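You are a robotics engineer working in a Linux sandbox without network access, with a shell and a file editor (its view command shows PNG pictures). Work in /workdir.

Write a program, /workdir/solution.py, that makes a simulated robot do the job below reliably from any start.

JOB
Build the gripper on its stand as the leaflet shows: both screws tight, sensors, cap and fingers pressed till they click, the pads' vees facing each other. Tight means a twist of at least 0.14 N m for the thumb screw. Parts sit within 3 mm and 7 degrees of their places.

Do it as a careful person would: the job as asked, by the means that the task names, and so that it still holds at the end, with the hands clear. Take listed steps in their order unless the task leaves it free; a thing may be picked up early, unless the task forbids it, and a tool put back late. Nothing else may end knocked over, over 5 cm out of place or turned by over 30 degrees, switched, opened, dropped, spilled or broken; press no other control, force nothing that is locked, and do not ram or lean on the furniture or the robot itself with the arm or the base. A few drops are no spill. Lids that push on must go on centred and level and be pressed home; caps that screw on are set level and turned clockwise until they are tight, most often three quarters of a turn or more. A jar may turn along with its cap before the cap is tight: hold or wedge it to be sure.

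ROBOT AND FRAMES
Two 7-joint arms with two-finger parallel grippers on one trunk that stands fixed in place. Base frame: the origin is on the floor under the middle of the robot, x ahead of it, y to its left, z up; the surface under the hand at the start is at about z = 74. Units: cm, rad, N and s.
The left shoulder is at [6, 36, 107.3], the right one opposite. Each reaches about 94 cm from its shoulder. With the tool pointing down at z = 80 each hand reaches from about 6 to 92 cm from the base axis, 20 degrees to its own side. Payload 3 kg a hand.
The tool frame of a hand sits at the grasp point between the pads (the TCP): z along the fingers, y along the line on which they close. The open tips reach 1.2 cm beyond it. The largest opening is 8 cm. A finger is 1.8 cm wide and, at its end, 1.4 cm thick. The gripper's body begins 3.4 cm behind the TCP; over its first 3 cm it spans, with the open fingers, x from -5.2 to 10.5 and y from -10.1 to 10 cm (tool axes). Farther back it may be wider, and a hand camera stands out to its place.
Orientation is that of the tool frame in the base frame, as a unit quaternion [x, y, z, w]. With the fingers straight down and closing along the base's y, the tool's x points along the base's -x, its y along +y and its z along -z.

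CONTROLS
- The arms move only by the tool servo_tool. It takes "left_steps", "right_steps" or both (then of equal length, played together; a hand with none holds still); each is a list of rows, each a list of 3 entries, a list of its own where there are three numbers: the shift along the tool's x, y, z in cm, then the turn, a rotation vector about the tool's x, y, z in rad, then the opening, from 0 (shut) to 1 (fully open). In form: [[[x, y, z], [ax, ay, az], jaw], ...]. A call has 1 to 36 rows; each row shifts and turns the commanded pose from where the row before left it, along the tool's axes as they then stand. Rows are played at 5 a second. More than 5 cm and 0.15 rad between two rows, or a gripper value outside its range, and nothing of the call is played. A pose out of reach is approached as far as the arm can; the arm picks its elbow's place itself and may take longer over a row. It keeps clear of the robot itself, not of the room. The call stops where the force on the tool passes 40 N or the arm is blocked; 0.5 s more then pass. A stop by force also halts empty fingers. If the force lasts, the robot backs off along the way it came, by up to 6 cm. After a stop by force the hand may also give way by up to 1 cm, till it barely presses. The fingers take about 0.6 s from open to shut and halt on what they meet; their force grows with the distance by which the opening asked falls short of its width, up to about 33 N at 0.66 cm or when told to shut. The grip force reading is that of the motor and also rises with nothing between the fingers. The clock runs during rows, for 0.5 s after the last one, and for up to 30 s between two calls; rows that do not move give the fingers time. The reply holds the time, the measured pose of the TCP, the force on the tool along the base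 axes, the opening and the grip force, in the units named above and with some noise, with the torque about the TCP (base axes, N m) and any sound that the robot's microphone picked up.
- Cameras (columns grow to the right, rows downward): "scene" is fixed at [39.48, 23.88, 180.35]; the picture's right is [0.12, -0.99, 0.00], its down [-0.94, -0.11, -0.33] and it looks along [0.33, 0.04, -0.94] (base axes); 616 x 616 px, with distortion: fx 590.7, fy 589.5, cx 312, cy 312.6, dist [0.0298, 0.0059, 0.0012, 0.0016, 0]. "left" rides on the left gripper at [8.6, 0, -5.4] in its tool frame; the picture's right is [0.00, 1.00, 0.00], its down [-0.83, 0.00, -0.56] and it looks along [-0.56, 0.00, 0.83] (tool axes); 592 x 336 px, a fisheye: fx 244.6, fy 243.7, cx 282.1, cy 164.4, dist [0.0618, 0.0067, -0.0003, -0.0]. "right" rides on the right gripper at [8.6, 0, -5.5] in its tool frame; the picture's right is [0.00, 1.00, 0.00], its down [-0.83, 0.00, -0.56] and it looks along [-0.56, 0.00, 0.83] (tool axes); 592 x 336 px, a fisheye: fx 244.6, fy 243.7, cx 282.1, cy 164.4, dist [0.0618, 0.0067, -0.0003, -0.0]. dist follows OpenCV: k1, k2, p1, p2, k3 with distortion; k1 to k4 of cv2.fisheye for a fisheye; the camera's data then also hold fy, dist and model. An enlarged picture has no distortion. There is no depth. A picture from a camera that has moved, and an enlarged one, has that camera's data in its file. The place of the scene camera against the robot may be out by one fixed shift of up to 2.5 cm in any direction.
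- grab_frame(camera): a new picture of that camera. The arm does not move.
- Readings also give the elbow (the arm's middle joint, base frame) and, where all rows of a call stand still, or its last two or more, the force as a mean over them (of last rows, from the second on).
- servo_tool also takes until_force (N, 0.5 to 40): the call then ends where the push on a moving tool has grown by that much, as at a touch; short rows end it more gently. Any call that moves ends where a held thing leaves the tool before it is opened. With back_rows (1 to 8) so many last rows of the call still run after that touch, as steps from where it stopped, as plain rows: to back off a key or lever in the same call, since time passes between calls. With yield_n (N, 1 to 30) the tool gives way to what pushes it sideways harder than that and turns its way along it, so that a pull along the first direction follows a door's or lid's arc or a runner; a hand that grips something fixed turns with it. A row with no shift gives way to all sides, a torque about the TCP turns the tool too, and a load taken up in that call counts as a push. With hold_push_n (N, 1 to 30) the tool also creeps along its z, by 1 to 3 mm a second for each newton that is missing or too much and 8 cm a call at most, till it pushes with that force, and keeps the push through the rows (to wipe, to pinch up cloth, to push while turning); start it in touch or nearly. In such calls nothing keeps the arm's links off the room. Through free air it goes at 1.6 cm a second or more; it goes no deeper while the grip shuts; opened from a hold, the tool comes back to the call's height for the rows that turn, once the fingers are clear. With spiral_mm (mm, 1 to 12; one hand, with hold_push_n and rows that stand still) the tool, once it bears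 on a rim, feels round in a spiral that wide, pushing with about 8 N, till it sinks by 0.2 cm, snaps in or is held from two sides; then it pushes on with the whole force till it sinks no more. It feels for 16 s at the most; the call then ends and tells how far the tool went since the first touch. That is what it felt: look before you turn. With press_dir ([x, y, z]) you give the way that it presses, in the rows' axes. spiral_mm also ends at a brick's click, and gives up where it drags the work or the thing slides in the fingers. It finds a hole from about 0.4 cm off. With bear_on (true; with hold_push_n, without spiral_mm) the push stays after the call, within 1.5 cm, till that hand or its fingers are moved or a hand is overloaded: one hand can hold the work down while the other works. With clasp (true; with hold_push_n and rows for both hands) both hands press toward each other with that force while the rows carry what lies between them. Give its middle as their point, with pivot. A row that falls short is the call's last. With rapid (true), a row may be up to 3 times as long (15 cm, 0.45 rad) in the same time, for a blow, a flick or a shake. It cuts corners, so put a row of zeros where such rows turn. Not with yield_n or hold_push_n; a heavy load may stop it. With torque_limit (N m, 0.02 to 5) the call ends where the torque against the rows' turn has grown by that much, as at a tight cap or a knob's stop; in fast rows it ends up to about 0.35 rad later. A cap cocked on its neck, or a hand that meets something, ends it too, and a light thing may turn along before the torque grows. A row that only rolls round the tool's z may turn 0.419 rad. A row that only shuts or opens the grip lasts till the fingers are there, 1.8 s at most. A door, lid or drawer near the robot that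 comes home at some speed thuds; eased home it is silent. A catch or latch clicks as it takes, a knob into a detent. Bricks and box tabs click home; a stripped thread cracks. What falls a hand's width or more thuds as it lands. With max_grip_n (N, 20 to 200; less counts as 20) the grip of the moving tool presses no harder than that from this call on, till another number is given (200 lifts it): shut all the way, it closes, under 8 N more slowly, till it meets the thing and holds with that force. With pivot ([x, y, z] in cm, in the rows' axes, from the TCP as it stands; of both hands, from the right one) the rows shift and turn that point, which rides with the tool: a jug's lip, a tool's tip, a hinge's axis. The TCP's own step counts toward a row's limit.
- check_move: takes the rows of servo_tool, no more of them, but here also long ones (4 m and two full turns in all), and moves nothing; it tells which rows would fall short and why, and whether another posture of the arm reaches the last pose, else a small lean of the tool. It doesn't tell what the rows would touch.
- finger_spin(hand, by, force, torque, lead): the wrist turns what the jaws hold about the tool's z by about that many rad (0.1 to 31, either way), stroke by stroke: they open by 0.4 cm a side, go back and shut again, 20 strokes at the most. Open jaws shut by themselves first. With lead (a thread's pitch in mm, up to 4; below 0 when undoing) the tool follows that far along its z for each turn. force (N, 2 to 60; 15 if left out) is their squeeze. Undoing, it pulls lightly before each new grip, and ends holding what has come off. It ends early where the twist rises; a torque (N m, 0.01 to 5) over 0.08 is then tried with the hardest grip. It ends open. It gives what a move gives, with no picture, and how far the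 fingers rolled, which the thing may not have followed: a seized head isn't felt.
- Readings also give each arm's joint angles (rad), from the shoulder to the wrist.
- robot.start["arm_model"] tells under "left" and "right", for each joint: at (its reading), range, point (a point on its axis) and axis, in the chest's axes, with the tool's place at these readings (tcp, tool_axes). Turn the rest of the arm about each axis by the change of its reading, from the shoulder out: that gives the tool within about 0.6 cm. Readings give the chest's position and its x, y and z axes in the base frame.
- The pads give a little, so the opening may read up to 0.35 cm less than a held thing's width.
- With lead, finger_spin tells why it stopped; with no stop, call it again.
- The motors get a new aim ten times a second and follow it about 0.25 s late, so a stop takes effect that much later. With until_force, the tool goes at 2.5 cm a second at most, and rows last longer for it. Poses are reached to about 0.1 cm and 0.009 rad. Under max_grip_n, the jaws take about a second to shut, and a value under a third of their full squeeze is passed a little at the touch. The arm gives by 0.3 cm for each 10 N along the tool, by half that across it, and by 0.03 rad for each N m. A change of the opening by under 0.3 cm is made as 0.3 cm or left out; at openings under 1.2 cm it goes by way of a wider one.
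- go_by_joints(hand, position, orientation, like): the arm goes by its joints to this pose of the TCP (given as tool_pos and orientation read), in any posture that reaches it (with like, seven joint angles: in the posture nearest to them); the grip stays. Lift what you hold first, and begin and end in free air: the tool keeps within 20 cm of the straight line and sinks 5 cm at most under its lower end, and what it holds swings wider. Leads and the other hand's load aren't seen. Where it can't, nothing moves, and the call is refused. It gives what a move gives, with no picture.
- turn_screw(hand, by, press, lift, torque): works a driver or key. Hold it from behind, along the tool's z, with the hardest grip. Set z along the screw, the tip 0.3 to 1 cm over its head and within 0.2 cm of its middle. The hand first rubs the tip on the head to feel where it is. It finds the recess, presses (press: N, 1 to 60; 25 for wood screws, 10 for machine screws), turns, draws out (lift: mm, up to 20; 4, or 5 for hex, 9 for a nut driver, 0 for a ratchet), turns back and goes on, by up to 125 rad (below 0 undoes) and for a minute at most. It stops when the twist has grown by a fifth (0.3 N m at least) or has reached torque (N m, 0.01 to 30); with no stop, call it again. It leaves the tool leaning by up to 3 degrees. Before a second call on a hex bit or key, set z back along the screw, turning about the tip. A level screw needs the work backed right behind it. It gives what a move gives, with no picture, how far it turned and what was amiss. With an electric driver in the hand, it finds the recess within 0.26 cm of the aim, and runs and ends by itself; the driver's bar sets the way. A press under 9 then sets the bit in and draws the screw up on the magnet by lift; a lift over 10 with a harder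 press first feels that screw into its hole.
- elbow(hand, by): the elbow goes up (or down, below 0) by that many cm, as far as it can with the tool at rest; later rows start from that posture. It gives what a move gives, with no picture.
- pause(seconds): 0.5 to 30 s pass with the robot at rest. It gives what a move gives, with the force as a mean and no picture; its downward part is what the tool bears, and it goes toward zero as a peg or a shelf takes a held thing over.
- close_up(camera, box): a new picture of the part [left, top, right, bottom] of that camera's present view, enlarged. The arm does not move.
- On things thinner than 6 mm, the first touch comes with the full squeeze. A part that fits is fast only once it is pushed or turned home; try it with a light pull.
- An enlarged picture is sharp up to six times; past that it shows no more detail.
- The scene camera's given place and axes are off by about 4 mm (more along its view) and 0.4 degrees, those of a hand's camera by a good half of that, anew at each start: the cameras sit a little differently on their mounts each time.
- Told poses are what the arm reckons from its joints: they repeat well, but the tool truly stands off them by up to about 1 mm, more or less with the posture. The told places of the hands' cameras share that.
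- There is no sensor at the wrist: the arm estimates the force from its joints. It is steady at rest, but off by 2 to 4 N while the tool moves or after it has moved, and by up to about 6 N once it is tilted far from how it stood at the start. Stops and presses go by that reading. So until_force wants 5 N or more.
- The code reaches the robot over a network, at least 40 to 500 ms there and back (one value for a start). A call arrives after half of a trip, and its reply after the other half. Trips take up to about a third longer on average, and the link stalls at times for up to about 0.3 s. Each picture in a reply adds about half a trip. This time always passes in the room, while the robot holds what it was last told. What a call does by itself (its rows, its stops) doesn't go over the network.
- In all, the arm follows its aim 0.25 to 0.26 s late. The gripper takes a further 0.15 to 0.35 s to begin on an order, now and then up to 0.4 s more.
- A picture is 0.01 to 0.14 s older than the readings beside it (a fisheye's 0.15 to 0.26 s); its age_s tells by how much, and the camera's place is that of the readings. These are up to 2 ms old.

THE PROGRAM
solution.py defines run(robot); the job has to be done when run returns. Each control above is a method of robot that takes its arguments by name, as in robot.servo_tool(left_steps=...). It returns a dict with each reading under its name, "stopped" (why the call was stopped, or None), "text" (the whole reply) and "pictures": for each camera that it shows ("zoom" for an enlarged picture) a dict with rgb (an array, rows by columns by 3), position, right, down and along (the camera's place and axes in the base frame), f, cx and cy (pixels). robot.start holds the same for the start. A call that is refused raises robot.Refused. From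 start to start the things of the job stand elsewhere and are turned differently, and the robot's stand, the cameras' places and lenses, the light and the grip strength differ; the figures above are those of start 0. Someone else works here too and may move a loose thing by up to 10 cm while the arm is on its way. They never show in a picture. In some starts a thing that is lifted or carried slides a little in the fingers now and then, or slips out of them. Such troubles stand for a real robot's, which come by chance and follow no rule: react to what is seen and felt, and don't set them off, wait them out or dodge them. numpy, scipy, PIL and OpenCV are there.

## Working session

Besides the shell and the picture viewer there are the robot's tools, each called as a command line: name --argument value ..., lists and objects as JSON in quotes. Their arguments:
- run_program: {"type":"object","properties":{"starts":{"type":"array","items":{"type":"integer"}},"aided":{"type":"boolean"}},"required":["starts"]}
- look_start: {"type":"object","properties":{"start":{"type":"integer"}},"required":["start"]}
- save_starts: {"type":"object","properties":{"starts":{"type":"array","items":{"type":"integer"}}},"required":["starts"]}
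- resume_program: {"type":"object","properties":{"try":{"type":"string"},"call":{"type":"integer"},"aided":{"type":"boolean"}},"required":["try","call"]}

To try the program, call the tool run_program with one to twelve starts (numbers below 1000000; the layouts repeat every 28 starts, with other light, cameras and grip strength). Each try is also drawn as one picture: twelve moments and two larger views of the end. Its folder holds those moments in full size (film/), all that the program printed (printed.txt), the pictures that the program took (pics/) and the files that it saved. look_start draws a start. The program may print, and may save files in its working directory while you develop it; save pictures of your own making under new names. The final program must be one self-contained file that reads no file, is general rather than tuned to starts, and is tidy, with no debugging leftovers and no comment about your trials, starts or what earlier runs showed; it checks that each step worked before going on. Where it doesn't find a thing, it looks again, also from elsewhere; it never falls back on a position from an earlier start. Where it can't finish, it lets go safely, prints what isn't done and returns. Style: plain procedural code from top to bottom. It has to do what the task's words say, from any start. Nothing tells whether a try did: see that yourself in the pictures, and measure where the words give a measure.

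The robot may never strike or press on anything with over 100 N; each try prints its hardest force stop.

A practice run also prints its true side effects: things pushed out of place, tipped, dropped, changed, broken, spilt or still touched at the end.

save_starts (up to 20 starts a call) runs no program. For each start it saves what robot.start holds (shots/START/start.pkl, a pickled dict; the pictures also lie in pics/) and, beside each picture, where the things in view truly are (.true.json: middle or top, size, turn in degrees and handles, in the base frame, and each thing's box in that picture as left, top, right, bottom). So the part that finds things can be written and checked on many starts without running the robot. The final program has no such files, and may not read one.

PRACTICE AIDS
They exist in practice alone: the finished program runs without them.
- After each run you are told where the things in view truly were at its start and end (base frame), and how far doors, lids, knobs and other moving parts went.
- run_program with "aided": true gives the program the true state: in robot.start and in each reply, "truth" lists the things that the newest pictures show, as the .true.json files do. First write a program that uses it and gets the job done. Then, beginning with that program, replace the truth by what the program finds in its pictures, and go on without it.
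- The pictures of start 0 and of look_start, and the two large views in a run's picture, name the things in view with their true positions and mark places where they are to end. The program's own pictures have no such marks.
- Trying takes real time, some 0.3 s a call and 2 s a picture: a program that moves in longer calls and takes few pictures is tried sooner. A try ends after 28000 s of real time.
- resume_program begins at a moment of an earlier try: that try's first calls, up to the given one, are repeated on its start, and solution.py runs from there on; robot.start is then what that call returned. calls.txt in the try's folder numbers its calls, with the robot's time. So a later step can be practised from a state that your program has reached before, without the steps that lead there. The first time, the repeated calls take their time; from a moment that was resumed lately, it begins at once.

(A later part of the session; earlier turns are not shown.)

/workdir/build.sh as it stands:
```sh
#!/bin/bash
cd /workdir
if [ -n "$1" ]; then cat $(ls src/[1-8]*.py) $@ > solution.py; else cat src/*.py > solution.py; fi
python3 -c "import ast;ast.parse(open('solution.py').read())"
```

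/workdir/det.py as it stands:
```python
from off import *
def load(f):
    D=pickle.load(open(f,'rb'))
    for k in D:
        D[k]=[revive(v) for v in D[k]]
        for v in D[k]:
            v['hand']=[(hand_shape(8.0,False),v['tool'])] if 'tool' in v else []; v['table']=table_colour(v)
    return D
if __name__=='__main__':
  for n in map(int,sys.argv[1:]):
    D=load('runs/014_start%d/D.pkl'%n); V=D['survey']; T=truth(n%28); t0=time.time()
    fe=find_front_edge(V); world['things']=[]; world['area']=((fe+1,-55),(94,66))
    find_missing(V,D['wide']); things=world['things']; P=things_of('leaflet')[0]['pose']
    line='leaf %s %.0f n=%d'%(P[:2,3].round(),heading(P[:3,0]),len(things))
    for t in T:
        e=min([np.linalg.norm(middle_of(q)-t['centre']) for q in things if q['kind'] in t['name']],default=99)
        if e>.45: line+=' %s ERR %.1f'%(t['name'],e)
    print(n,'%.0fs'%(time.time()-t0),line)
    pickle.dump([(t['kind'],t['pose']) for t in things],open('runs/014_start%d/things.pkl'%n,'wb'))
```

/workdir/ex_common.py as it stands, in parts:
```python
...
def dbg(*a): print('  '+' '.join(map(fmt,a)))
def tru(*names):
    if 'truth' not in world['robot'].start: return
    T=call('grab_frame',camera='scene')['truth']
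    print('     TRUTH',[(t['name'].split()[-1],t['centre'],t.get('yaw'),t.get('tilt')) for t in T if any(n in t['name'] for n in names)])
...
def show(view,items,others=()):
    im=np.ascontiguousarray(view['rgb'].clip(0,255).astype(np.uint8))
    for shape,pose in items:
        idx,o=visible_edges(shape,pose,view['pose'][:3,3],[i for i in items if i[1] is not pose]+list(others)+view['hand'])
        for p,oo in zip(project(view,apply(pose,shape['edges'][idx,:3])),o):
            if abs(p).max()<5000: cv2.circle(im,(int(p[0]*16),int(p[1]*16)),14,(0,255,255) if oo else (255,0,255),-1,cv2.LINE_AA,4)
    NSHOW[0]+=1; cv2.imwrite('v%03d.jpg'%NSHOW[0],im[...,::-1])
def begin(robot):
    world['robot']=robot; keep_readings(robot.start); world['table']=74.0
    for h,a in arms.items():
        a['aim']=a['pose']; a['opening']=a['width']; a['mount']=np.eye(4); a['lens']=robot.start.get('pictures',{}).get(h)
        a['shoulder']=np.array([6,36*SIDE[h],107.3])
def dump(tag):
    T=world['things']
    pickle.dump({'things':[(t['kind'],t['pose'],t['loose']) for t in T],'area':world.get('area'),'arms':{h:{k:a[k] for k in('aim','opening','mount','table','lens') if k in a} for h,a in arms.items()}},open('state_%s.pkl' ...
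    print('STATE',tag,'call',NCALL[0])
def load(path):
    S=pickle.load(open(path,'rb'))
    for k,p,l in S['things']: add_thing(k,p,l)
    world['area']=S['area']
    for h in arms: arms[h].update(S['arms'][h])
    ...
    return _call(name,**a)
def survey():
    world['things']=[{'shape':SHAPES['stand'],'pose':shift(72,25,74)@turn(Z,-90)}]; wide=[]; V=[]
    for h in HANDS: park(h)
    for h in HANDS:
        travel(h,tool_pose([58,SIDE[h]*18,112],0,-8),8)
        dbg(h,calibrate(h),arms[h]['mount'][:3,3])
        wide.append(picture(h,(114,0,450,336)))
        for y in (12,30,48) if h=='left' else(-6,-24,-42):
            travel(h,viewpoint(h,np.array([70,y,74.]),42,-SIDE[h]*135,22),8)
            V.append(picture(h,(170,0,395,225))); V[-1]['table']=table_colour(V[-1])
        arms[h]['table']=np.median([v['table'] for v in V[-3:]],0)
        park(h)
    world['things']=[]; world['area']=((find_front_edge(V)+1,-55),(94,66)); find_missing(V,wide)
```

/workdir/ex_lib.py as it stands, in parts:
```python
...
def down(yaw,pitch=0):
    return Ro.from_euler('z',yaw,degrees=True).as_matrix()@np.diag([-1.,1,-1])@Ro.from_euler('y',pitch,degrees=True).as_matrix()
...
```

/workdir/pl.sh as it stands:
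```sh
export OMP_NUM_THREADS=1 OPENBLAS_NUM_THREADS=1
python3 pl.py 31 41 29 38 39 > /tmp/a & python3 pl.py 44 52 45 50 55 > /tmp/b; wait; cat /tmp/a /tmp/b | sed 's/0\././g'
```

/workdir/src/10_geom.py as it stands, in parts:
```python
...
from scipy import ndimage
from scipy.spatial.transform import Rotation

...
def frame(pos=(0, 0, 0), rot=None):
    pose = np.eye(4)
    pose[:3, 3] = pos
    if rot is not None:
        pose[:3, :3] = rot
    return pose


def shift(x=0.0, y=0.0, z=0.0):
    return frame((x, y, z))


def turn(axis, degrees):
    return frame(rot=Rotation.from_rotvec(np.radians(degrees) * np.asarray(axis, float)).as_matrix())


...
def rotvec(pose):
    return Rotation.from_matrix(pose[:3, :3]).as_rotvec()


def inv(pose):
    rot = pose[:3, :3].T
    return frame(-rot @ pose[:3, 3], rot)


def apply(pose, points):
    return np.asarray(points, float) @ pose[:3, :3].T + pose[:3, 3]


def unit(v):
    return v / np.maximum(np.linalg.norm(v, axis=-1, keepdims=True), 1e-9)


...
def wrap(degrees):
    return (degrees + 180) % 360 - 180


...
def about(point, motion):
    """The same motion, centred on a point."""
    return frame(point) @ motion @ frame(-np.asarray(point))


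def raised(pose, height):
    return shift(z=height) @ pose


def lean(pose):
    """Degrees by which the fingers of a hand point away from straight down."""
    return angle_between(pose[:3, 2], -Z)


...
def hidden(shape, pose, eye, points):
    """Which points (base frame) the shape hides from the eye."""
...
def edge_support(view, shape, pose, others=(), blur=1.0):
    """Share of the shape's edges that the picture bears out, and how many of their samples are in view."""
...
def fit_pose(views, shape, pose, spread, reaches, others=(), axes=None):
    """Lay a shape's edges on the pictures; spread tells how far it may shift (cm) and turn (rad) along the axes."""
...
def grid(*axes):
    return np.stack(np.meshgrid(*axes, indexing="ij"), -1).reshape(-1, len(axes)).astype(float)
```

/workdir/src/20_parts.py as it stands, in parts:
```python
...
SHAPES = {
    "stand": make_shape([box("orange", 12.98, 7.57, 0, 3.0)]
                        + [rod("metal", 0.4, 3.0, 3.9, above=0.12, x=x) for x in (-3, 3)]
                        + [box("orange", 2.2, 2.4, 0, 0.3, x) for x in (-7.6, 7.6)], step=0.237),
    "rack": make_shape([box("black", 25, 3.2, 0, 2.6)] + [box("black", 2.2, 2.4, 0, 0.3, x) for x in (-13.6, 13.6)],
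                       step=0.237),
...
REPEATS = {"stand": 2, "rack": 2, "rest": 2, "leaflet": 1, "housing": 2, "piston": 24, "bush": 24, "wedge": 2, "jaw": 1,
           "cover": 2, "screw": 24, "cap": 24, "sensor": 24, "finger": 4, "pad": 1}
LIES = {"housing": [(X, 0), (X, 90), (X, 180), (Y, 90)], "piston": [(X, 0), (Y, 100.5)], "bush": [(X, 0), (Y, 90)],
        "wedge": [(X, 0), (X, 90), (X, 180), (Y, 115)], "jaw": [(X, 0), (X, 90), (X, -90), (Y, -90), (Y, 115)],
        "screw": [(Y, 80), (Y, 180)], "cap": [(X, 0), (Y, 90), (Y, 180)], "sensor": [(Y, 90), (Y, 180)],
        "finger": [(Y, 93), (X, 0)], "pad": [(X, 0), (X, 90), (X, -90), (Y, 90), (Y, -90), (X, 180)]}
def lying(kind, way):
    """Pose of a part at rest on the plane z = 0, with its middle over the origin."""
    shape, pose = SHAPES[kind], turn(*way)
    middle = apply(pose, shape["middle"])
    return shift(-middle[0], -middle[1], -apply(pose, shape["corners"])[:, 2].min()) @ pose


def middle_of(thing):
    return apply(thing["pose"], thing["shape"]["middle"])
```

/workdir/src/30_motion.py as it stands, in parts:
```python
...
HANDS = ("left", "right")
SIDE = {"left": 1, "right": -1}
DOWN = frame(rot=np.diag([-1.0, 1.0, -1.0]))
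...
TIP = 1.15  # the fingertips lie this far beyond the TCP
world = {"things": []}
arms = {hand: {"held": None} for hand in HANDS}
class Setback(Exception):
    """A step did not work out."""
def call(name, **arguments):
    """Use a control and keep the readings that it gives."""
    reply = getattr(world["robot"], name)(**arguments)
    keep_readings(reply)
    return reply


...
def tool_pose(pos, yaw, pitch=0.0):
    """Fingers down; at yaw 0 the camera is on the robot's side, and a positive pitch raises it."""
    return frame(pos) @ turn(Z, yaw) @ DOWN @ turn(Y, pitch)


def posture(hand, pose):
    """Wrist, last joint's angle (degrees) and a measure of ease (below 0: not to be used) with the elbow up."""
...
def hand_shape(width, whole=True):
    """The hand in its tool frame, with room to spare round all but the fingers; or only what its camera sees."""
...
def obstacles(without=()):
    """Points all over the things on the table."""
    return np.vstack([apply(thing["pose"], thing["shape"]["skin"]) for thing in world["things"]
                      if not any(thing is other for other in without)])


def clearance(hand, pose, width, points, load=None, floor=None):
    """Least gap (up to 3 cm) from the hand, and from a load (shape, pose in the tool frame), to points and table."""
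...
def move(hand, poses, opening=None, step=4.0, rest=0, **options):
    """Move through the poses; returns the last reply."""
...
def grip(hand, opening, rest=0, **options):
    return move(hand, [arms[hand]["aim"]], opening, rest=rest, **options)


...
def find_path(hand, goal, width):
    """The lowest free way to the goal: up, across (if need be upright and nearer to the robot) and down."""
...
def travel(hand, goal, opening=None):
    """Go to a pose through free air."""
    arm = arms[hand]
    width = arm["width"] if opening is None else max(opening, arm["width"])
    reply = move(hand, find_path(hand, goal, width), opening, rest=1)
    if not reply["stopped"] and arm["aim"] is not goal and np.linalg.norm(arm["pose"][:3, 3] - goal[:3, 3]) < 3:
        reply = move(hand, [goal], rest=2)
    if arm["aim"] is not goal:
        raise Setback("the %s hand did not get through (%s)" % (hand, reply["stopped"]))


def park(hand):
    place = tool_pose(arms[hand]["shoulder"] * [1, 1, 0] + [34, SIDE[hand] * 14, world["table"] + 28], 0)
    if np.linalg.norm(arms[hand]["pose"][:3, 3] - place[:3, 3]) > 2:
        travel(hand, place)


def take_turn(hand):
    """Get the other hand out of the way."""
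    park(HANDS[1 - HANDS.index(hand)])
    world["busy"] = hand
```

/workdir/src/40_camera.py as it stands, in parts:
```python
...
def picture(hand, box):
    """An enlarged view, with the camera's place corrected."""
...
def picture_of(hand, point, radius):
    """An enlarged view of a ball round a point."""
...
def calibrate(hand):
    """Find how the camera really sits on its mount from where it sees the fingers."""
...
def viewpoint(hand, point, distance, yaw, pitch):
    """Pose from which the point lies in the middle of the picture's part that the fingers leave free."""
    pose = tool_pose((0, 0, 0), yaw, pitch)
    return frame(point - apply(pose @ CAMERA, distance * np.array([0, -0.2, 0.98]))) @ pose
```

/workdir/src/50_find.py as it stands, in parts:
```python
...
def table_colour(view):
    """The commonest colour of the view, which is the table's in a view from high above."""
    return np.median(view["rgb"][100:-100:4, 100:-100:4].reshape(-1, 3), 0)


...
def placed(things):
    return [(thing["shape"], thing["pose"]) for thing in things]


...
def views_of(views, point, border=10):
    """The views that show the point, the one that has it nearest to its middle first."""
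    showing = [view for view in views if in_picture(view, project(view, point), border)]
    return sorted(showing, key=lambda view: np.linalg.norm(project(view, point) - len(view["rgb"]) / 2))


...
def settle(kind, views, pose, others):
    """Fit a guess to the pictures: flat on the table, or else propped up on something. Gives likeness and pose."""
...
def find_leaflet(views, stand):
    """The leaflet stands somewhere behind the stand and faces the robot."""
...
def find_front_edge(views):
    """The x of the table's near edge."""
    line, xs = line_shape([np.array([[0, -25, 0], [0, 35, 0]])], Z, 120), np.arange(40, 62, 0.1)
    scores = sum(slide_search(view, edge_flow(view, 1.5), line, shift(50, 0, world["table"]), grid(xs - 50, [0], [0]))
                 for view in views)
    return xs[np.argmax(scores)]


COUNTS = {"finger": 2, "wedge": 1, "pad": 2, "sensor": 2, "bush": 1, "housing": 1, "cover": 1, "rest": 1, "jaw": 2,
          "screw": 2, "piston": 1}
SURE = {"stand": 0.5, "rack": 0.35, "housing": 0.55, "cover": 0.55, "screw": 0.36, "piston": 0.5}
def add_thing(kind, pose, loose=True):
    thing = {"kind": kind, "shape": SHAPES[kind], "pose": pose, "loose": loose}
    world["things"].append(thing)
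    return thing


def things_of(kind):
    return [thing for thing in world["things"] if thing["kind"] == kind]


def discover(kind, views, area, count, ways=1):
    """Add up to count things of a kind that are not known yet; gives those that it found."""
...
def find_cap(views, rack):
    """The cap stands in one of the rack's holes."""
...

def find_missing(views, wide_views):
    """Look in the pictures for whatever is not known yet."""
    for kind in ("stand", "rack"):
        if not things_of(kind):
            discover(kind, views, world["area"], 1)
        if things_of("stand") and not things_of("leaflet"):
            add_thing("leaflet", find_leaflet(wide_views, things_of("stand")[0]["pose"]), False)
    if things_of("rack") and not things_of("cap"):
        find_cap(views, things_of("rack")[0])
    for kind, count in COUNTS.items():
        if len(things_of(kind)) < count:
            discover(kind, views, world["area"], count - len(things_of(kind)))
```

```bash
cd /workdir && cat > src/60_plan.py <<'E'


# ------------------------------------------------------------------ planning a grasp

# Where a part is held to be mounted: height on its axis, closing line, width there, how far the tips pass that point.
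HOLDS = {"housing": [(3.9, "y", 5.6, 0.9)], "piston": [(3.1, "y", 1.0, 0.5)], "bush": [(0.7, "y", 2.36, 0.35)],
         "wedge": [(1.0, "y", 2.4, 0.35)], "jaw": [(2.8, "y", 1.0, 0.6), (2.8, "x", 1.0, 0.6)],
         "cover": [(0.3, "y", 5.6, 0.2)], "screw": [(3.35, "y", 1.82, 0.6)], "cap": [(1.1, "y", 1.6, 0.45)],
         "sensor": [(3.1, "y", 1.28, 0.55)], "finger": [(3.8, "y", 1.67, 0.7)],
         "pad": [(1.0, "y", 2.2, 0.7), (1.0, "x", 2.04, 0.7)]}
# Further holds, good for moving it about on the table.
SPARE_HOLDS = {"housing": [(2.4, "z", 4.8, 0.5)], "piston": [(1.79, "z", 3.58, 0.4)], "bush": [(0.5, "z", 1.0, 0.4)],
               "wedge": [(0.4, "x", 3.1, 0.6)], "jaw": [(0.8, "y", 2.46, 0.5)],
               "screw": [(1.95, "z", 3.9, 0.5), (2.0, "y", 1.32, 0.5)], "cap": [(0.79, "z", 1.58, 0.4)],
               "sensor": [(1.9, "z", 3.8, 0.5), (1.0, "y", 0.8, 0.5)],
               "finger": [(2.95, "z", 5.9, 0.6), (0.9, "y", 1.98, 0.6)], "pad": [(0.89, "z", 1.78, 0.5)]}
CLOSING = {"x": turn(Z, 90) @ DOWN, "y": DOWN, "z": turn(X, 90) @ DOWN}
# How far above its seat a part first meets anything, and how far above it the hand lets go.
ENTRY = {"housing": 0.9, "piston": 3.8, "bush": 2.4, "wedge": 1.4, "jaw": 1.4, "cover": 1.9, "screw": 1.2, "cap": 0.4,
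         "sensor": 2.0, "finger": 1.25, "pad": 1.3}
LET_GO = {"bush": 0.8, "wedge": 0.9, "screw": 0.6, "sensor": 0.4, "finger": 0.2}
PITCHES = (0, -7, 7, -14, 14, -20, 22, 33, 44)
HOVER = 4.5


def spins(kind):
    return [turn(Z, 360 * k / REPEATS[kind]) for k in range(REPEATS[kind])]


def pitch_of(pose):
    return np.degrees(np.arctan2(pose[2, 0], -pose[2, 2]))


def lowest(kind, pose):
    return apply(pose, SHAPES[kind]["corners"])[:, 2].min()


def fit_depth(hold, pose, floor):
    """Set the hold as deep as wanted, or as the surface under the part allows; tells whether that is deep enough."""
    pinch = hold["pinch"] @ turn(X, hold["roll"])
    span = hold["width"] / 2 + 1.8
    tips = apply(pose @ pinch, grid([-0.8, 0.8], [-span, span], [0]))[:, 2].min()
    hold["depth"] = min(hold["wanted"], (tips - floor - 0.08) / -(pose @ pinch)[2, 2])
    hold["grasp"] = pinch @ shift(z=hold["depth"] - TIP)
    return hold["depth"] > (0.1 if hold["wanted"] > 0.5 else -0.15)


def possible_holds(kind, pose, places, rolls=(0,)):
    """Holds from above on a part at this pose: (pose spun to suit the hold, hold)."""
    floor = lowest(kind, pose) + 0.4 * (kind == "cap" and pose[2, 3] > world["table"] + 2)
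    for height, line, width, wanted in places:
        for spin in spins(kind)[:1 if line == "z" else None]:
            for flip in (0, 180) if line == "z" or REPEATS[kind] == 1 else (0,):
                spun, base = pose @ spin, shift(z=height) @ CLOSING[line] @ turn(Z, flip)
                if abs((spun @ base)[2, 1]) > (0.13 if REPEATS[kind] > 4 and line != "z" else 0.26):
                    continue
                plumb = -pitch_of(spun @ base)
                for pitch, roll in grid(PITCHES, rolls):
                    angle = round(wrap(pitch + plumb * (abs(plumb) > 15)))
                    hold = {"pinch": base @ turn(Y, angle), "roll": roll, "width": width, "wanted": wanted,
                            "angle": angle, "name": (height, line, flip, angle)}
                    if fit_depth(hold, spun, floor):
                        hold["cost"] = abs(pitch) / 30 + abs(roll) / 5 + 2 * (wanted - hold["depth"])
                        yield spun, hold


def trouble(hand, poses, width, points):
    """How awkward it is to pass through the poses (inf: not possible)."""
    ease = min(posture(hand, pose)[2] for pose in poses)
    if ease < 0 or apply(poses[0], hand_shape(round(width, 1))["corners"][48:])[:, 2].min() < world["table"]:
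        return np.inf
    gap = 3
    for pose in poses:
        gap = min(gap, clearance(hand, pose, width, points, floor=world["table"] - 1))
        if gap < 0.05:
            return np.inf
    return 0.5 * max(1 - ease, 0) + 1.5 * max(0.7 - gap, 0)


def near(points, pose, radius=34):
    return points[np.linalg.norm(points - pose[:3, 3], axis=1) < radius]


def approach(hand, tool, width, points):
    """Cost of taking or leaving a part on the table with the tool there, and the opening to do it with."""
    poses = [tool, tool @ shift(z=-1.5), tool @ shift(z=-HOVER), raised(tool, 3)]
    for room, extra in ((1.5, 0), (0.7, 0.6)):
        cost = trouble(hand, poses, width + room, points)
        if cost < np.inf:
            break
    return cost + extra, width + room


def best_placing(hand, kind, hold, seat, points):
    """Cost of putting a held part in its seat, and the seat spun to suit."""
    options = [(np.inf, None)]
    for spun in [seat @ spin for spin in spins(kind)] if -25 < hold["angle"] < 85 else []:
        tool = raised(spun, LET_GO.get(kind, 0)) @ hold["grasp"]
        poses = [tool, raised(tool, 1), raised(tool, ENTRY[kind] + 2)]
        options.append((abs(hold["angle"]) / 15 + trouble(hand, poses, hold["width"] + 0.8, points), spun))
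    return min(options, key=lambda option: option[0])


def plan_mounting(kind, pose, seat, points, placings):
    """The best way for one hand to take a part and put it in its seat, or None; placings keeps what is worked out."""
    best, at_part, at_seat = None, near(points, pose), near(points, seat)
    for spun, hold in sorted(possible_holds(kind, pose, HOLDS[kind]), key=lambda pair: pair[1]["cost"]):
        for hand in HANDS:
            cost = hold["cost"] + 0.2 * (hand != world.get("busy"))
            if posture(hand, spun @ hold["grasp"])[2] < 0:
                continue
            key = (hand, hold["name"], round(hold["depth"], 1))
            if key not in placings:
                placings[key] = best_placing(hand, kind, hold, seat, at_seat)
            cost += placings[key][0]
            if cost < (best["cost"] - 0.05 if best else np.inf):
                more, opening = approach(hand, spun @ hold["grasp"], hold["width"], at_part)
                if cost + more < (best["cost"] if best else np.inf):
                    best = {"cost": cost + more, "hand": hand, "hold": hold, "pose": spun, "opening": opening,
                            "goal": placings[key][1]}
    return best


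def possible_picks(kind, pose, points):
    """All ways to take a part from where it lies, the best first; the hand leans sideways only if it must."""
    points = near(points, pose)
    for rolls in ((0,), (-6, 6), (-12, 12), (-18, 18)):
        picks = []
        for extra, places in ((0, HOLDS[kind]), (0.7, SPARE_HOLDS.get(kind, []))):
            for spun, hold in possible_holds(kind, pose, places, rolls):
                for hand in HANDS:
                    cost, opening = approach(hand, spun @ hold["grasp"], hold["width"], points)
                    if cost < np.inf:
                        picks.append({"cost": cost + extra + hold["cost"], "hand": hand, "hold": hold, "pose": spun,
                                      "opening": opening})
        if picks:
            break
    return sorted(picks, key=lambda pick: pick["cost"])


def leaving_poses(kind, hold, way):
    """How a held part can be set down to lie this way: (cost, its pose over the origin, its pose in the tool frame).
    It may be left leaning a little, to tip over by itself."""
    grasp, options = hold["pinch"] @ shift(z=hold["depth"] - TIP), []
    for spun in [lying(kind, way) @ spin for spin in spins(kind)]:
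        tool = spun @ grasp
        excess = pitch_of(tool) - np.clip(pitch_of(tool), -20, 44)
        if abs(tool[2, 1]) < 0.2 and abs(excess) < 30:
            pose = tool @ turn(Y, -excess) @ inv(grasp)
            pose = raised(pose, -lowest(kind, pose))
            tips = apply(pose @ grasp, grid([-0.8, 0.8], [0], [TIP]))[:, 2].min()
            options.append((abs(excess) / 8 + lean(tool) / 30, raised(pose, max(0.05 - tips, 0)), grasp))
    return sorted(options, key=lambda option: option[0])[:1]


def free_spots(thing, points, anchor):
    """Places on the table with room for a thing, the roomy ones near the anchor first."""
    stand, front = things_of("stand")[0]["pose"][:3, 3], world["area"][0][0]
    spots = grid(np.arange(front + 5, 80, 2.5), np.arange(-35, 50, 2.5))
    spots = spots[(spots[:, 1] > stand[1] - 50) & (np.linalg.norm(spots - middle_of(thing)[:2], axis=1) > 0)]
    room = cKDTree(points[:, :2]).query(spots)[0] - thing["shape"]["radius"]
    tall = points[points[:, 2] > world["table"] + 4, :2]
    cost = 0.8 * np.maximum(4.5 - room, 0) + 0.2 * np.maximum(14 - cKDTree(tall).query(spots)[0], 0)
    cost += np.linalg.norm(spots - anchor[:2], axis=1) / 15
    return [(cost[k], np.r_[spots[k], world["table"]]) for k in np.argsort(cost) if room[k] > 1]


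def plan_setting_down(thing, picks, way, points, anchor, suits=lambda pose: 0):
    """The best of the picks with a place to set the part down; suits(pose) is the cost of going on from there."""
    kind, best, tried = thing["kind"], None, 0
    options = [(pick["cost"] + cost, pick, pose, grasp) for pick in picks
               for cost, pose, grasp in leaving_poses(kind, pick["hold"], way)]
    options = [sorted([o for o in options if o[1]["hand"] == hand], key=lambda o: o[0])[:4] for hand in HANDS]
    for spot_cost, spot in free_spots(thing, points, anchor) if any(options) else []:
        tried += bool(best)
        if tried > 2:
            break
        around = near(points, frame(spot))
        for place in [frame(spot) @ turn(Z, yaw) for yaw in range(0, 360, 30)]:
            later = None
            for cost, pick, pose, grasp in options[0] + options[1]:
                if best and cost + spot_cost >= best["cost"] or later == np.inf:
                    continue
                cost += spot_cost + approach(pick["hand"], place @ pose @ grasp, pick["hold"]["width"], around)[0]
                if cost < np.inf and later is None:
                    later = suits(place @ lying(kind, way))
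                if cost + (later or 0) < (best["cost"] if best else np.inf):
                    best = dict(pick, cost=cost + later, goal=place @ pose, rest=place @ lying(kind, way))
    return best


def plan_moving(thing, points, seat=None):
    """How to get a part to where it can be mounted from, or else a step nearer to that; None if it can't be taken."""
    kind, placings = thing["kind"], {}
    picks, ways = possible_picks(kind, thing["pose"], obstacles([thing])), LIES.get(kind, [(X, 0)])

    def suits(pose):
        plan = plan_mounting(kind, pose, seat, points, placings)
        return plan["cost"] if plan else np.inf

    plan = seat is not None and plan_setting_down(thing, picks, ways[0], points, middle_of(thing), suits)
    between = (arms["left"]["shoulder"] + arms["right"]["shoulder"]) / 2 + 56 * X
    for way in sorted(ways, key=lambda way: abs(abs(way[1]) - ways[0][1])):
        plan = plan or plan_setting_down(thing, picks, way, points, middle_of(thing) if seat is None else between)
    return plan
E
sed -i 's/^from scipy.spatial.transform import Rotation/from scipy.spatial import cKDTree\nfrom scipy.spatial.transform import Rotation/' src/10_geom.py
cat > pl.py <<'E'
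from off import *
def seats(S):
    H=S@shift(z=3)
    if H[1,0]>0: H=H@turn(Z,180)
    L=[('housing',H),('piston',H@shift(z=1)),('bush',H@shift(z=2.4)),('wedge',H@shift(z=3.4))]
    J=[H@turn(Z,a)@shift(-2.85,0,3.4) for a in(0,180)]
    L+=[('jaw',j) for j in J]+[('cover',H@shift(z=4.8))]+[('screw',H@shift(s*4.2,s*2.05,4.1)) for s in(-1,1)]+[('cap',H@shift(z=4.9))]
    return L+[('sensor',H@shift(s*4.2,-s*2.05,3.28)) for s in(-1,1)]+[('finger',j@shift(z=2.05)) for j in J]+[('pad',j@shift(z=6.65)) for j in J]
def setup(n):
    world['things']=[]
    for k,P in pickle.load(open('runs/014_start%d/things.pkl'%n,'rb')): add_thing(k,P,k in HOLDS)
    S=things_of('stand')[0]['pose']; world['area']=((S[0,3]-19,-55),(94,66)); return S
if __name__=='__main__':
  for n in map(int,sys.argv[1:]):
    t0=time.time(); S=setup(n); line='%d %s'%(n,S[:2,3].round())
    ghost=np.vstack([apply(p,SHAPES[k]['skin']) for k,p in seats(S)])
    fixed=np.vstack([ghost,obstacles([t for t in world['things'] if t['loose']])])
    for t in world['things']:
        if t['loose'] and t['kind']!='housing' and not possible_picks(t['kind'],t['pose'],fixed):
            p=plan_moving(t,np.vstack([ghost,obstacles([t])])); line+=' PRE %s %s'%(t['kind'],'%.1f'%p['cost'] if p else 'NONE')
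            if p: t['pose']=p['rest']
    for kind,seat in seats(S):
        C=[t for t in things_of(kind) if t['loose']]
        if not C: continue
        for k in range(3):
            R=[(plan_mounting(kind,t['pose'],seat,obstacles([t]),{}),t) for t in C]
            p,t=min(R,key=lambda r:r[0]['cost'] if r[0] else 99)
            if p: line+=' %s:%s%d/%.1f'%(kind[:3],p['hand'][0],p['hold']['angle'],p['cost']) if k or p['cost']>7 else ''; break
            t1=time.time(); R=[(plan_moving(t,obstacles([t]),seat),t) for t in C[:1]]
            p,t=min(R,key=lambda r:r[0]['cost'] if r[0] else 99)
            line+=' %s:MOVE(%s %.0fs)'%(kind[:3].upper(),'%s%s %.1f'%(p['hand'][0],p['hold']['name'][1],p['cost']) if p else 'NONE',time.time()-t1)
            if not p: break
            t['pose']=p['rest']
        t['pose']=seat; t['loose']=False
    print(line,'%.0fs'%(time.time()-t0))
E
bash pl.sh
```

```text
31 [72. 1.] SCR:MOVE(rz 7.8 1s) scr:l60/4.9 SCR:MOVE(rz 7.4 1s) scr:r60/4.9 SEN:MOVE(ry 8.2 2s) sen:l83/6.4 SEN:MOVE(rz 8.1 2s) sen:r83/6.6 FIN:MOVE(ry 8.7 1s) fin:r73/6.1 14s
41 [72. -5.] SCR:MOVE(ry 6.4 1s) scr:l60/5.1 FIN:MOVE(ry 9.5 1s) fin:l79/6.3 FIN:MOVE(ly 8.1 1s) fin:r73/6.5 11s
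29 [77. 15.] PRE cover NONE WED:MOVE(ly 4.6 1s) wed:l0/1.0 COV:MOVE(NONE 0s) SEN:MOVE(ry 7.3 1s) sen:r83/6.4 FIN:MOVE(ly 12.0 1s) fin:l73/6.1 FIN:MOVE(ry 8.8 1s) fin:r73/6.0 10s
38 [77.  5.] WED:MOVE(lx 3.1 1s) wed:l0/1.1 SEN:MOVE(ry 7.9 1s) sen:r83/6.4 FIN:MOVE(ry 7.2 1s) fin:r73/6.1 10s
39 [72.  5.] SEN:MOVE(ly 6.6 2s) sen:l76/6.4 fin:l79/7.9 FIN:MOVE(rz 9.2 1s) fin:r79/6.2 10s
44 [77. -.] PRE jaw 3.6 SCR:MOVE(rz 9.8 1s) scr:l60/5.2 SCR:MOVE(lz 8.3 2s) scr:l66/5.1 SEN:MOVE(ry 9.4 2s) sen:l76/6.4 FIN:MOVE(ry 8.9 1s) fin:r79/6.4 14s
52 [72. 25.] PRE wedge 1.5 SCR:MOVE(ly 7.3 1s) scr:l60/4.9 SCR:MOVE(ly 6.1 1s) scr:l60/4.9 FIN:MOVE(ly 6.8 1s) fin:l73/6.1 PAD:MOVE(rx 2.8 1s) pad:l0/.5 11s
45 [77. 15.] PRE screw 5.7 JAW:MOVE(ry 4.5 1s) jaw:r-20/3.0 FIN:MOVE(rz 1.6 1s) fin:r73/6.3 FIN:MOVE(ry 7.6 1s) fin:r73/6.0 PAD:MOVE(ly 6.9 1s) pad:l0/.2 11s
50 [72. -5.] PRE finger 3.5 SEN:MOVE(ry 9.8 1s) sen:l70/6.5 SEN:MOVE(rz 8.6 2s) sen:r83/6.4 FIN:MOVE(ry 8.6 1s) fin:l73/6.1 FIN:MOVE(ry 7.6 1s) fin:l73/6.3 14s
55 [72. -5.] PRE sensor 5.8 PRE screw 5.3 FIN:MOVE(ry 7.3 1s) fin:r73/6.1 10s
```

```bash
cd /workdir && cat > src/70_work.py <<'E'


# ------------------------------------------------------------------ taking a part and putting it in

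IN_HAND = (0.15, 0.03, 0.05, 0.01, 0.06, 0.01)


def others_than(*things):
    return placed([other for other in world["things"] if not any(other is thing for thing in things)])


def look_at(hand, thing):
    """Refit a loose thing from where the hand is; tells whether it is still there."""
    view = picture_of(hand, middle_of(thing), thing["shape"]["radius"] + 1.5)
    score, pose = settle(thing["kind"], [view], thing["pose"], others_than(thing))
    dbg("look", thing["kind"], score, apply(pose, thing["shape"]["middle"]) - middle_of(thing))  #dbg
    show(view, [(thing["shape"], pose)])  #dbg
    if score > 0.3:
        thing["pose"] = pose
    return score > 0.3


def held_pose(hand):
    return arms[hand]["pose"] @ arms[hand]["in_hand"]


def tool_at(hand, pose):
    """Where the tool is when what it holds is at this pose."""
    return pose @ inv(arms[hand]["in_hand"])


def lag(hand):
    """The shift that makes up for how the hand stands off its aim."""
    return frame(arms[hand]["aim"][:3, 3] - arms[hand]["pose"][:3, 3])


def take(thing, plan):
    """Grasp a part as planned and lift it."""
    hand, hold = plan["hand"], plan["hold"]
    arm = arms[hand]
    take_turn(hand)
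    thing["pose"] = plan["pose"]
    travel(hand, thing["pose"] @ hold["grasp"] @ shift(z=-HOVER), plan["opening"])
    if not look_at(hand, thing):
        raise Setback("the %s is not where it was" % thing["kind"])
    tool = thing["pose"] @ hold["grasp"]
    move(hand, [lag(hand) @ tool @ shift(z=-2.5)], rest=1)
    reply = move(hand, [lag(hand) @ tool], step=1, rest=1, until_force=8)
    dbg("at part", apply(inv(tool), arm["pose"][:3, 3]), reply["stopped"])  #dbg
    if np.linalg.norm(arm["pose"][:3, 3] - tool[:3, 3]) > 0.4:
        raise Setback("the fingers do not get round the %s" % thing["kind"])
    grip(hand, 0)
    if abs(arm["width"] - hold["width"] + 0.08) > 0.25:
        raise Setback("the %s is not in the fingers as it should be (%.2f)" % (thing["kind"], arm["width"]))
    pinch = inv(arm["pose"]) @ thing["pose"] @ hold["pinch"]
    squared = frame(pinch[:3, 3] * [1, 0, 1]) @ turn(Y, np.degrees(rotvec(pinch)[1]))
    arm["held"], arm["in_hand"] = thing, squared @ inv(hold["pinch"])
    move(hand, [raised(arm["aim"], 2)], step=1)


def fit_in_hand(hand, view):
    arm = arms[hand]
    thing = arm["held"]
    pose = fit_pose([view], thing["shape"], held_pose(hand), IN_HAND, (16, 10, 6, 4, 3), others_than(thing),
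                    arm["pose"][:3, :3])
    dbg("in hand", apply(inv(arm["pose"]), pose[:3, 3]) - arm["in_hand"][:3, 3], np.degrees(rotvec(inv(arm["pose"]) @ pose @ inv(arm["in_hand"]))), edge_support(view, thing["shape"], pose, view["hand"]))  #dbg
    arm["in_hand"] = inv(arm["pose"]) @ pose


def sight(hand, host):
    """From one picture, refit the held part in the fingers and the thing that it goes into."""
    thing = arms[hand]["held"]
    view = picture_of(hand, held_pose(hand)[:3, 3] - Z, max(thing["shape"]["radius"] + 2, 5))
    fit_in_hand(hand, view)
    hiding = others_than(host, thing) + [(thing["shape"], held_pose(hand))]
    seen = fit_pose([view], host["shape"], host["pose"], (0.2, 0.2, 0.02, 0.002, 0.002, 0.02), (14, 8, 5, 3, 3), hiding)
    dbg("host", seen[:3, 3] - host["pose"][:3, 3], np.degrees(rotvec(inv(host["pose"]) @ seen)), edge_support(view, host["shape"], seen, view["hand"] + hiding))  #dbg
    show(view, [(thing["shape"], held_pose(hand)), (host["shape"], seen)], hiding[:-1])  #dbg
    host["pose"] = seen


def let_go(hand, pose, room=0.9):
    """Open the fingers; the part is then taken to be at this pose."""
    arm = arms[hand]
    arm["held"]["pose"], arm["held"] = pose, None
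    return grip(hand, arm["width"] + room, rest=2)


def set_down(hand, plan):
    """Put the held part on the table as planned."""
    arm = arms[hand]
    travel(hand, tool_at(hand, raised(plan["goal"], 1.5)))
    move(hand, [tool_at(hand, raised(plan["goal"], -0.05))], step=0.4, rest=1, until_force=6)
    let_go(hand, plan["rest"], 1.4)
    move(hand, [arm["aim"] @ shift(z=-HOVER)], step=2)


def downward(hand):
    return (-arms[hand]["aim"][2, :3]).tolist()


def put_in(hand, host, seat):
    """Lower the held part into its seat (given in the frame of its host) and let go."""
    arm = arms[hand]
    thing = arm["held"]
    kind = thing["kind"]
    entry, drop = ENTRY[kind], LET_GO.get(kind, 0)

    def aim(height):
        return tool_at(hand, raised(host["pose"] @ seat, height))

    def height():
        return held_pose(hand)[2, 3] - (host["pose"] @ seat)[2, 3]

    travel(hand, aim(entry + 0.8))
    sight(hand, host)
    offset = lag(hand)
    move(hand, [offset @ aim(entry + 0.4)], rest=1)
    dbg("entry", held_pose(hand)[:3, 3] - (host["pose"] @ seat)[:3, 3], "lag", offset[:3, 3])  #dbg
    reply = move(hand, [lag(hand) @ aim(drop - 0.2 * (not drop))], step=0.4, rest=1, until_force=7)
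    dbg("down", held_pose(hand)[:3, 3] - (host["pose"] @ seat)[:3, 3], arm["force"], extra(reply))  #dbg
    if height() > drop + 0.3:
        reply = move(hand, [arm["aim"]], rest=3, hold_push_n=8, spiral_mm=4, press_dir=downward(hand))
        dbg("spiral", held_pose(hand)[:3, 3] - (host["pose"] @ seat)[:3, 3], arm["force"], extra(reply))  #dbg
    if height() > drop + 0.3:
        raise Setback("the %s does not go in" % kind)
    reply = let_go(hand, host["pose"] @ seat)
    thing["loose"] = False
    move(hand, [raised(arm["aim"], entry + 2)], step=1.5)
    tru(kind)  #dbg


def reach_over(point, width, things=()):
    """The hand and pose that best bring the TCP to a point, with the fingers (nearly) straight down."""
    points, options = near(obstacles(things), frame(point)), []
    for tilt in (0, 2, 4, 6, 9):
        for hand in HANDS:
            outward = unit((point - arms[hand]["shoulder"]) * [1, 1, 0])
            for yaw in range(0, 360, 15):
                pose = about(point, turn(np.cross(outward, Z), tilt)) @ tool_pose(point, yaw)
                cost = trouble(hand, [pose, raised(pose, 2)], width, points) + abs(posture(hand, pose)[1] + 45) / 200
                options.append((cost + 0.2 * (hand != world["busy"]) + tilt / 2, hand, pose))
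        if min(option[0] for option in options) < np.inf:
            return min(options, key=lambda option: option[0])[1:]
    raise Setback("no hand can reach there")


def press(thing):
    """Push a part home with the closed fingertips."""
    top = apply(thing["pose"], Z * thing["shape"]["size"][2])
    hand, pose = reach_over(top + TIP * Z, 0, [thing])
    take_turn(hand)
    travel(hand, raised(pose, 2.5), 0)
    reply = move(hand, [lag(hand) @ raised(pose, -1.2)], step=0.3, until_force=28)
    dbg("press", arms[hand]["pose"][:3, 3] - pose[:3, 3], arms[hand]["force"], extra(reply))  #dbg
    move(hand, [raised(pose, 2.5)])
    tru(thing["kind"])  #dbg


def tighten(thing):
    """Turn a thumb screw in until it is tight."""
    hand, pose = reach_over(apply(thing["pose"], 4.5 * Z), 2.8, [thing])
    take_turn(hand)
    travel(hand, raised(pose, 3), 3.2)
    move(hand, [lag(hand) @ pose], step=0.5, until_force=7)
    for _ in range(4):
        reply = call("finger_spin", hand=hand, by=20, force=15, torque=0.2, lead=1.0)
        dbg("spin", arms[hand]["pose"][:3, 3] - pose[:3, 3], extra(reply))  #dbg
        tru("screw")  #dbg
        if reply["stopped"]:
            break
    arms[hand]["aim"], arms[hand]["opening"] = arms[hand]["pose"], arms[hand]["width"]
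    move(hand, [raised(arms[hand]["aim"], 3)])
E
cat > src/80_main.py <<'E'


# ------------------------------------------------------------------ looking round


def look_down(hand, point, distance, postures):
    """A picture of the table round a point, in the first of the postures (yaw, pitch) that can be reached."""
    take_turn(hand)
    for yaw, pitch in postures:
        pose = viewpoint(hand, np.r_[point[:2], world["table"]], distance, -SIDE[hand] * yaw, pitch)
        if posture(hand, pose)[2] > 0 and clearance(hand, pose, 8, obstacles()) > 2:
            travel(hand, pose, 8)
            return [picture(hand, (170, 0, 395, 225))]
    return []


def survey(first=False):
    """Pictures of the whole table from high above."""
    views, wide_views = [], []
    for hand in HANDS:
        take_turn(hand)
        if first:
            travel(hand, tool_pose([58, SIDE[hand] * 18, world["table"] + 38], 0, -8), 8)
            calibrate(hand)
            wide_views.append(picture(hand, (114, 0, 450, 336)))
        for y in (12, 30, 48) if hand == "left" else (-6, -24, -42):
            views += look_down(hand, np.array([70, y]), 42, [(135, 22)])
        if first:
            arms[hand]["table"] = np.median([table_colour(view) for view in views[-3:]], 0)
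            for view in views[-3:]:
                view["table"] = arms[hand]["table"]
    return views, wide_views


def forget(thing):
    world["things"] = [other for other in world["things"] if other is not thing]


def review(views):
    """Refit the loose things that the pictures should show, and forget those that are gone."""
    for thing in [thing for thing in world["things"] if thing["loose"]]:
        middle = middle_of(thing)
        showing = [view for view in views_of(views, middle, 25) if not any(
            hidden(*other, view["pose"][:3, 3], middle[None])[0] for other in view["hand"] + others_than(thing))]
        if showing:
            score, thing["pose"] = settle(thing["kind"], showing, thing["pose"], others_than(thing))
            if score < 0.8 * SURE.get(thing["kind"], 0.45):
                dbg("gone", thing["kind"], score)  #dbg
                forget(thing)


def missing():
    return [kind for kind, count in COUNTS.items() if kind in HOLDS and len(things_of(kind)) < count]


def look_round(point):
    """After a surprise: look over the table round a point and, if a part is missing then, all over it."""
    hand = min(HANDS, key=lambda hand: np.linalg.norm(arms[hand]["shoulder"] - point) - 10 * (hand == world["busy"]))
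    views = look_down(hand, point, 32, [(135, 22), (90, 22), (45, 22), (0, 10)])
    views += look_down(hand, point, 28, [(45, 5), (0, 5), (90, 5)])
    review(views)
    find_missing(views, [], (point[:2] - 16, point[:2] + 16), 9)
    for view in views:  #dbg
        show(view, placed(world["things"]))  #dbg
    if missing():
        views = survey()[0]
        review(views)
        find_missing(views, [], world["area"], 9)
    dbg("missing", missing())  #dbg


# ------------------------------------------------------------------ the job


def shift_part(thing, plan):
    print("moving the", thing["kind"], plan["hand"], plan["hold"]["name"], plan["rest"][:2, 3])  #dbg
    take(thing, plan)
    set_down(plan["hand"], plan)


def recover():
    """Get the hand free after a setback, and see how things lie now."""
    hand = world["busy"]
    arm = arms[hand]
    spot, thing = arm["pose"][:3, 3], arm["held"]
    if thing and arm["width"] < 0.3:
        forget(thing)
        arm["held"] = None
    if arm["held"]:
        raise RuntimeError("still held")
    grip(hand, arm["width"] + 1)
    move(hand, [raised(arm["aim"], 5)], step=1.5)
    look_round(spot)


def attempt(kind, host, seat):
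    """Mount a part of this kind if one lies ready (gives it), or else move one so that it does."""
    parts = [thing for thing in things_of(kind) if thing["loose"]]
    if not parts:
        raise Setback("no %s is to be seen" % kind)
    goal = host["pose"] @ seat
    plans = [(plan_mounting(kind, thing["pose"], goal, obstacles([thing]), {}), thing) for thing in parts]
    plan, thing = min(plans, key=lambda pair: pair[0]["cost"] if pair[0] else np.inf)
    if plan:
        print(kind, plan["hand"], plan["hold"]["angle"])  #dbg
        take(thing, plan)
        put_in(plan["hand"], host, inv(host["pose"]) @ plan["goal"])
        return thing
    plans = [(plan_moving(thing, obstacles([thing]), goal), thing) for thing in parts]
    plan, thing = min(plans, key=lambda pair: pair[0]["cost"] if pair[0] else np.inf)
    if not plan:
        raise Setback("the %s cannot be taken" % kind)
    shift_part(thing, plan)


def mount(kind, host, seat):
    for _ in range(8):
        try:
            thing = attempt(kind, host, seat)
            if thing:
                return thing
        except Setback as setback:
            print("Setback:", setback)
            recover()
    raise Setback("the %s could not be mounted" % kind)
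E
python3 - <<'E'
s=open('/workdir/src/50_find.py').read()
a=s.index('def find_missing'); 
s=s[:a]+'''def find_missing(views, wide_views, area, ways=1):
    """Look in the pictures for whatever is not known yet, lying in one of its first so many ways."""
    for kind in ("stand", "rack"):
        if not things_of(kind):
            discover(kind, views, area, 1)
        if things_of("stand") and not things_of("leaflet"):
            add_thing("leaflet", find_leaflet(wide_views, things_of("stand")[0]["pose"]), False)
    if things_of("rack") and not things_of("cap"):
        find_cap(views, things_of("rack")[0])
    for kind, count in COUNTS.items():
        if len(things_of(kind)) < count:
            discover(kind, views, area, count - len(things_of(kind)), ways)
'''
s=s.replace('"screw": 2, "piston": 1}','"screw": 2, "piston": 1, "cap": 1}')
open('/workdir/src/50_find.py','w').write(s)
s=open('/workdir/src/30_motion.py').read()
s=s.replace('''    reply = move(hand, find_path(hand, goal, width), opening, rest=1)
''','''    reply = move(hand, find_path(hand, goal, width), opening, 2.0 if arm["held"] else 4.0, rest=1)
''')
s=s.replace('''    return np.vstack([apply(thing["pose"], thing["shape"]["skin"]) for thing in world["things"]
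                      if not any(thing is other for other in without)])''','''    return np.vstack([np.zeros((1, 3))] + [apply(thing["pose"], thing["shape"]["skin"]) for thing in world["things"]
                                           if not any(thing is other for other in without)])''')
open('/workdir/src/30_motion.py','w').write(s)
s=open('/workdir/ex_common.py').read()
s=s[:s.index('def survey():')]+'''def start(robot):
    begin(robot)
    for h in HANDS: park(h)
    V,W=survey(True); world['area']=((find_front_edge(V)+1,-55),(94,66)); find_missing(V,W,world['area']); dump('survey')
'''
open('/workdir/ex_common.py','w').write(s)
s=open('/workdir/det.py').read().replace("find_missing(V,D['wide'])","find_missing(V,D['wide'],world['area'])")
open('/workdir/det.py','w').write(s)
E
cat > ex.py <<'E'
def run(robot):
    start(robot)
    H=mount('housing',things_of('stand')[0],shift(z=3))
    if H['pose'][1,0]>0: H['pose']=H['pose']@turn(Z,180)
    P=mount('piston',H,shift(z=1))
    mount('bush',H,shift(z=2.4))
    mount('wedge',H,shift(z=3.4))
    for a in(0,180): mount('jaw',H,turn(Z,a)@shift(-2.85,0,3.4))
    dump('jaws')
    mount('cover',H,shift(z=4.8))
    dump('cover')
E
./build.sh ex_common.py ex.py
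```

```text
(no output)
```

run_program --starts '[11]' --aided true

```text
start 11: the program ran to its end; ended at 267 s after 137 calls; force stops 0; side effects: none; picture: runs/017_start11/film.png
truly, at the start (base frame, cm): gripper housing middle [71.9, 21.6, 76.4], turned -100.0 degrees; steel piston middle [74.8, 30.6, 75.8], turned -144.0 degrees; brass bush middle [62.9, 35.7, 74.5], turned -25.0 degrees; red wedge middle [63.2, 23.4, 74.6], turned 170.0 degrees; base jaw middle [58.8, 13.9, 75.6], turned 42.0 degrees; orange vee pad middle [77.4, -22.0, 74.9], turned 72.0 degrees; base jaw middle [76.4, -5.7, 75.6], turned 71.0 degrees; orange vee pad middle [61.4, -33.7, 74.9], turned 71.0 degrees; cover plate middle [81.9, 42.2, 74.2], turned -87.0 degrees; blue finger middle [61.4, -4.1, 74.9], turned -51.0 degrees; blue finger middle [71.7, -11.9, 74.9], turned -155.0 degrees; thumb screw middle [58.9, 3.1, 74.7], turned 113.0 degrees; yellow sensor middle [60.1, -11.2, 74.6], turned 101.0 degrees; thumb screw middle [77.5, -34.8, 74.7], turned -158.0 degrees; yellow sensor middle [70.5, -27.9, 74.6], turned -153.0 degrees; grease cap middle [66.7, -31.0, 77.0], turned -90.0 degrees
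truly, at the end (base frame, cm): gripper housing middle [72.0, 5.0, 79.4], turned 90.0 degrees; steel piston middle [71.9, 4.9, 79.8], turned -157.0 degrees; brass bush middle [71.9, 4.9, 79.9], turned -41.0 degrees; red wedge middle [72.0, 5.0, 81.0], turned -90.0 degrees; base jaw middle [72.0, 7.9, 82.0], turned 90.0 degrees; orange vee pad middle [77.4, -22.0, 74.9], turned 72.0 degrees; base jaw middle [72.0, 2.1, 82.0], turned -90.0 degrees; orange vee pad middle [61.4, -33.7, 74.9], turned 71.0 degrees; cover plate middle [72.0, 5.0, 82.0], turned 90.0 degrees; blue finger middle [61.4, -4.1, 74.9], turned -51.0 degrees; blue finger middle [71.7, -11.9, 74.9], turned -155.0 degrees; thumb screw middle [58.9, 3.1, 74.7], turned 113.0 degrees; yellow sensor middle [60.1, -11.2, 74.6], turned 101.0 degrees; thumb screw middle [77.5, -34.8, 74.7], turned -158.0 degrees; yellow sensor middle [70.5, -27.9, 74.6], turned -153.0 degrees; grease cap middle [66.7, -31.0, 77.0], turned -90.0 degrees
ry [-0.05  0.11  4.24] lag [ 0.05 -0.01 -0.  ]
  down [ 0.02 -0.01  0.02] [-0.8  1.2  3.3] []
     TRUTH [('piston', [71.9, 4.9, 79.8], -157.0, 0)]
bush left 0
  look bush 0.79 [0.09 0.16 0.04]
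  at part [-0.02 -0.02 -0.09] None
  in hand [-0.05 -0.    0.01] [-0.04  0.43  0.  ] (0.80 74.38)
  host [-0.07 -0.02  0.04] [-0.   -0.05 -0.02] (0.78 265.58)
  entry [0.03 0.01 2.79] lag [ 0.05 -0.13 -0.07]
  down [ 0.01 -0.04  0.8 ] [0.9 0.2 0.8] []
     TRUTH [('bush', [71.9, 5.0, 79.9], -40.0, 0)]
wedge left 0
  look wedge 0.93 [-0.02  0.07 -0.01]
  at part [-0.03  0.02 -0.08] None
  in hand [0.   0.04 0.02] [-0.1   3.3   0.44] (0.82 93.38)
  host [ 0.  -0.1 -0. ] [ 0.01 -0.07 -0.14] (0.76 187.05)
  entry [-0.06  0.    1.76] lag [ 0.01 -0.15 -0.11]
  down [-0.02  0.01  0.96] [0.1 0.3 1.6] []
     TRUTH [('wedge', [72.0, 5.0, 81.0], -90.0, 0)]
jaw left 0
  look jaw 0.81 [0.05 0.05 0.04]
  at part [-0.04  0.06 -0.02] None
  in hand [-0.02  0.04 -0.01] [-0.1  -0.58  0.06] (0.82 138.58)
  host [-0.    0.05 -0.01] [ 0.02 -0.12 -0.05] (0.86 210.28)
  entry [0.06 0.05 1.81] lag [ 0.05 -0.15 -0.11]
  down [ 0.01 -0.05  0.01] [ 1.6 -0.5  4.2] []
     TRUTH [('jaw', [72.0, 7.9, 82.0], 90.0, 0), ('jaw', [76.4, -5.7, 75.6], 71.0, 0)]
jaw right 0
  look jaw 0.82 [-0.07 -0.08 -0.02]
  at part [-0.01 -0.01  0.01] None
Setback: the right hand did not get through (stopped in row 11 (right hand): the held thing left the tool; the commanded pose is now the measured one)
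  missing []
jaw right 0
  look jaw 0.85 [-0.11 -0.05 -0.03]
  at part [ 0.06  0.02 -0.02] None
  in hand [0.03 0.03 0.  ] [-0.06  0.44 -0.06] (0.81 121.41)
  host [-0.04 -0.03 -0.  ] [ 0.04 -0.02  0.11] (0.85 198.88)
  entry [0.01 0.01 1.81] lag [-0.09 -0.02 -0.03]
  down [-0.   -0.01  1.31] [ 0.9 -0.8  1.7] ['stopped in row 4 (right hand): FORCE']
  spiral [ 0.04  0.05 -0.11] [1.  0.7 1.9] ['the right tool went since the first touch: [0.04, 0.08, -1.41]', 'stopped in row 4 (right hand): it sank and bears again, or is held from two sides']
     TRUTH [('jaw', [72.0, 7.9, 82.0], 90.0, 0), ('jaw', [71.9, 2.1, 82.0], -90.0, 0)]
STATE jaws call 123
cover left 0
  look cover 0.75 [0.01 0.22 0.01]
  at part [-0.02 -0.    0.01] None
  in hand [-0.01  0.04 -0.09] [-0.19  0.04 -0.09] (0.88 271.75)
  host [ 0.04 -0.    0.  ] [ 0.01 -0.02 -0.12] (0.88 125.33)
  entry [-0.03 -0.01  2.26] lag [-0.14 -0.23 -0.08]
  down [0.02 0.02 0.02] [ 1.2 -2.1  1.6] []
     TRUTH [('plate', [72.0, 5.0, 82.0], 90.0, 0)]
STATE cover call 137
```

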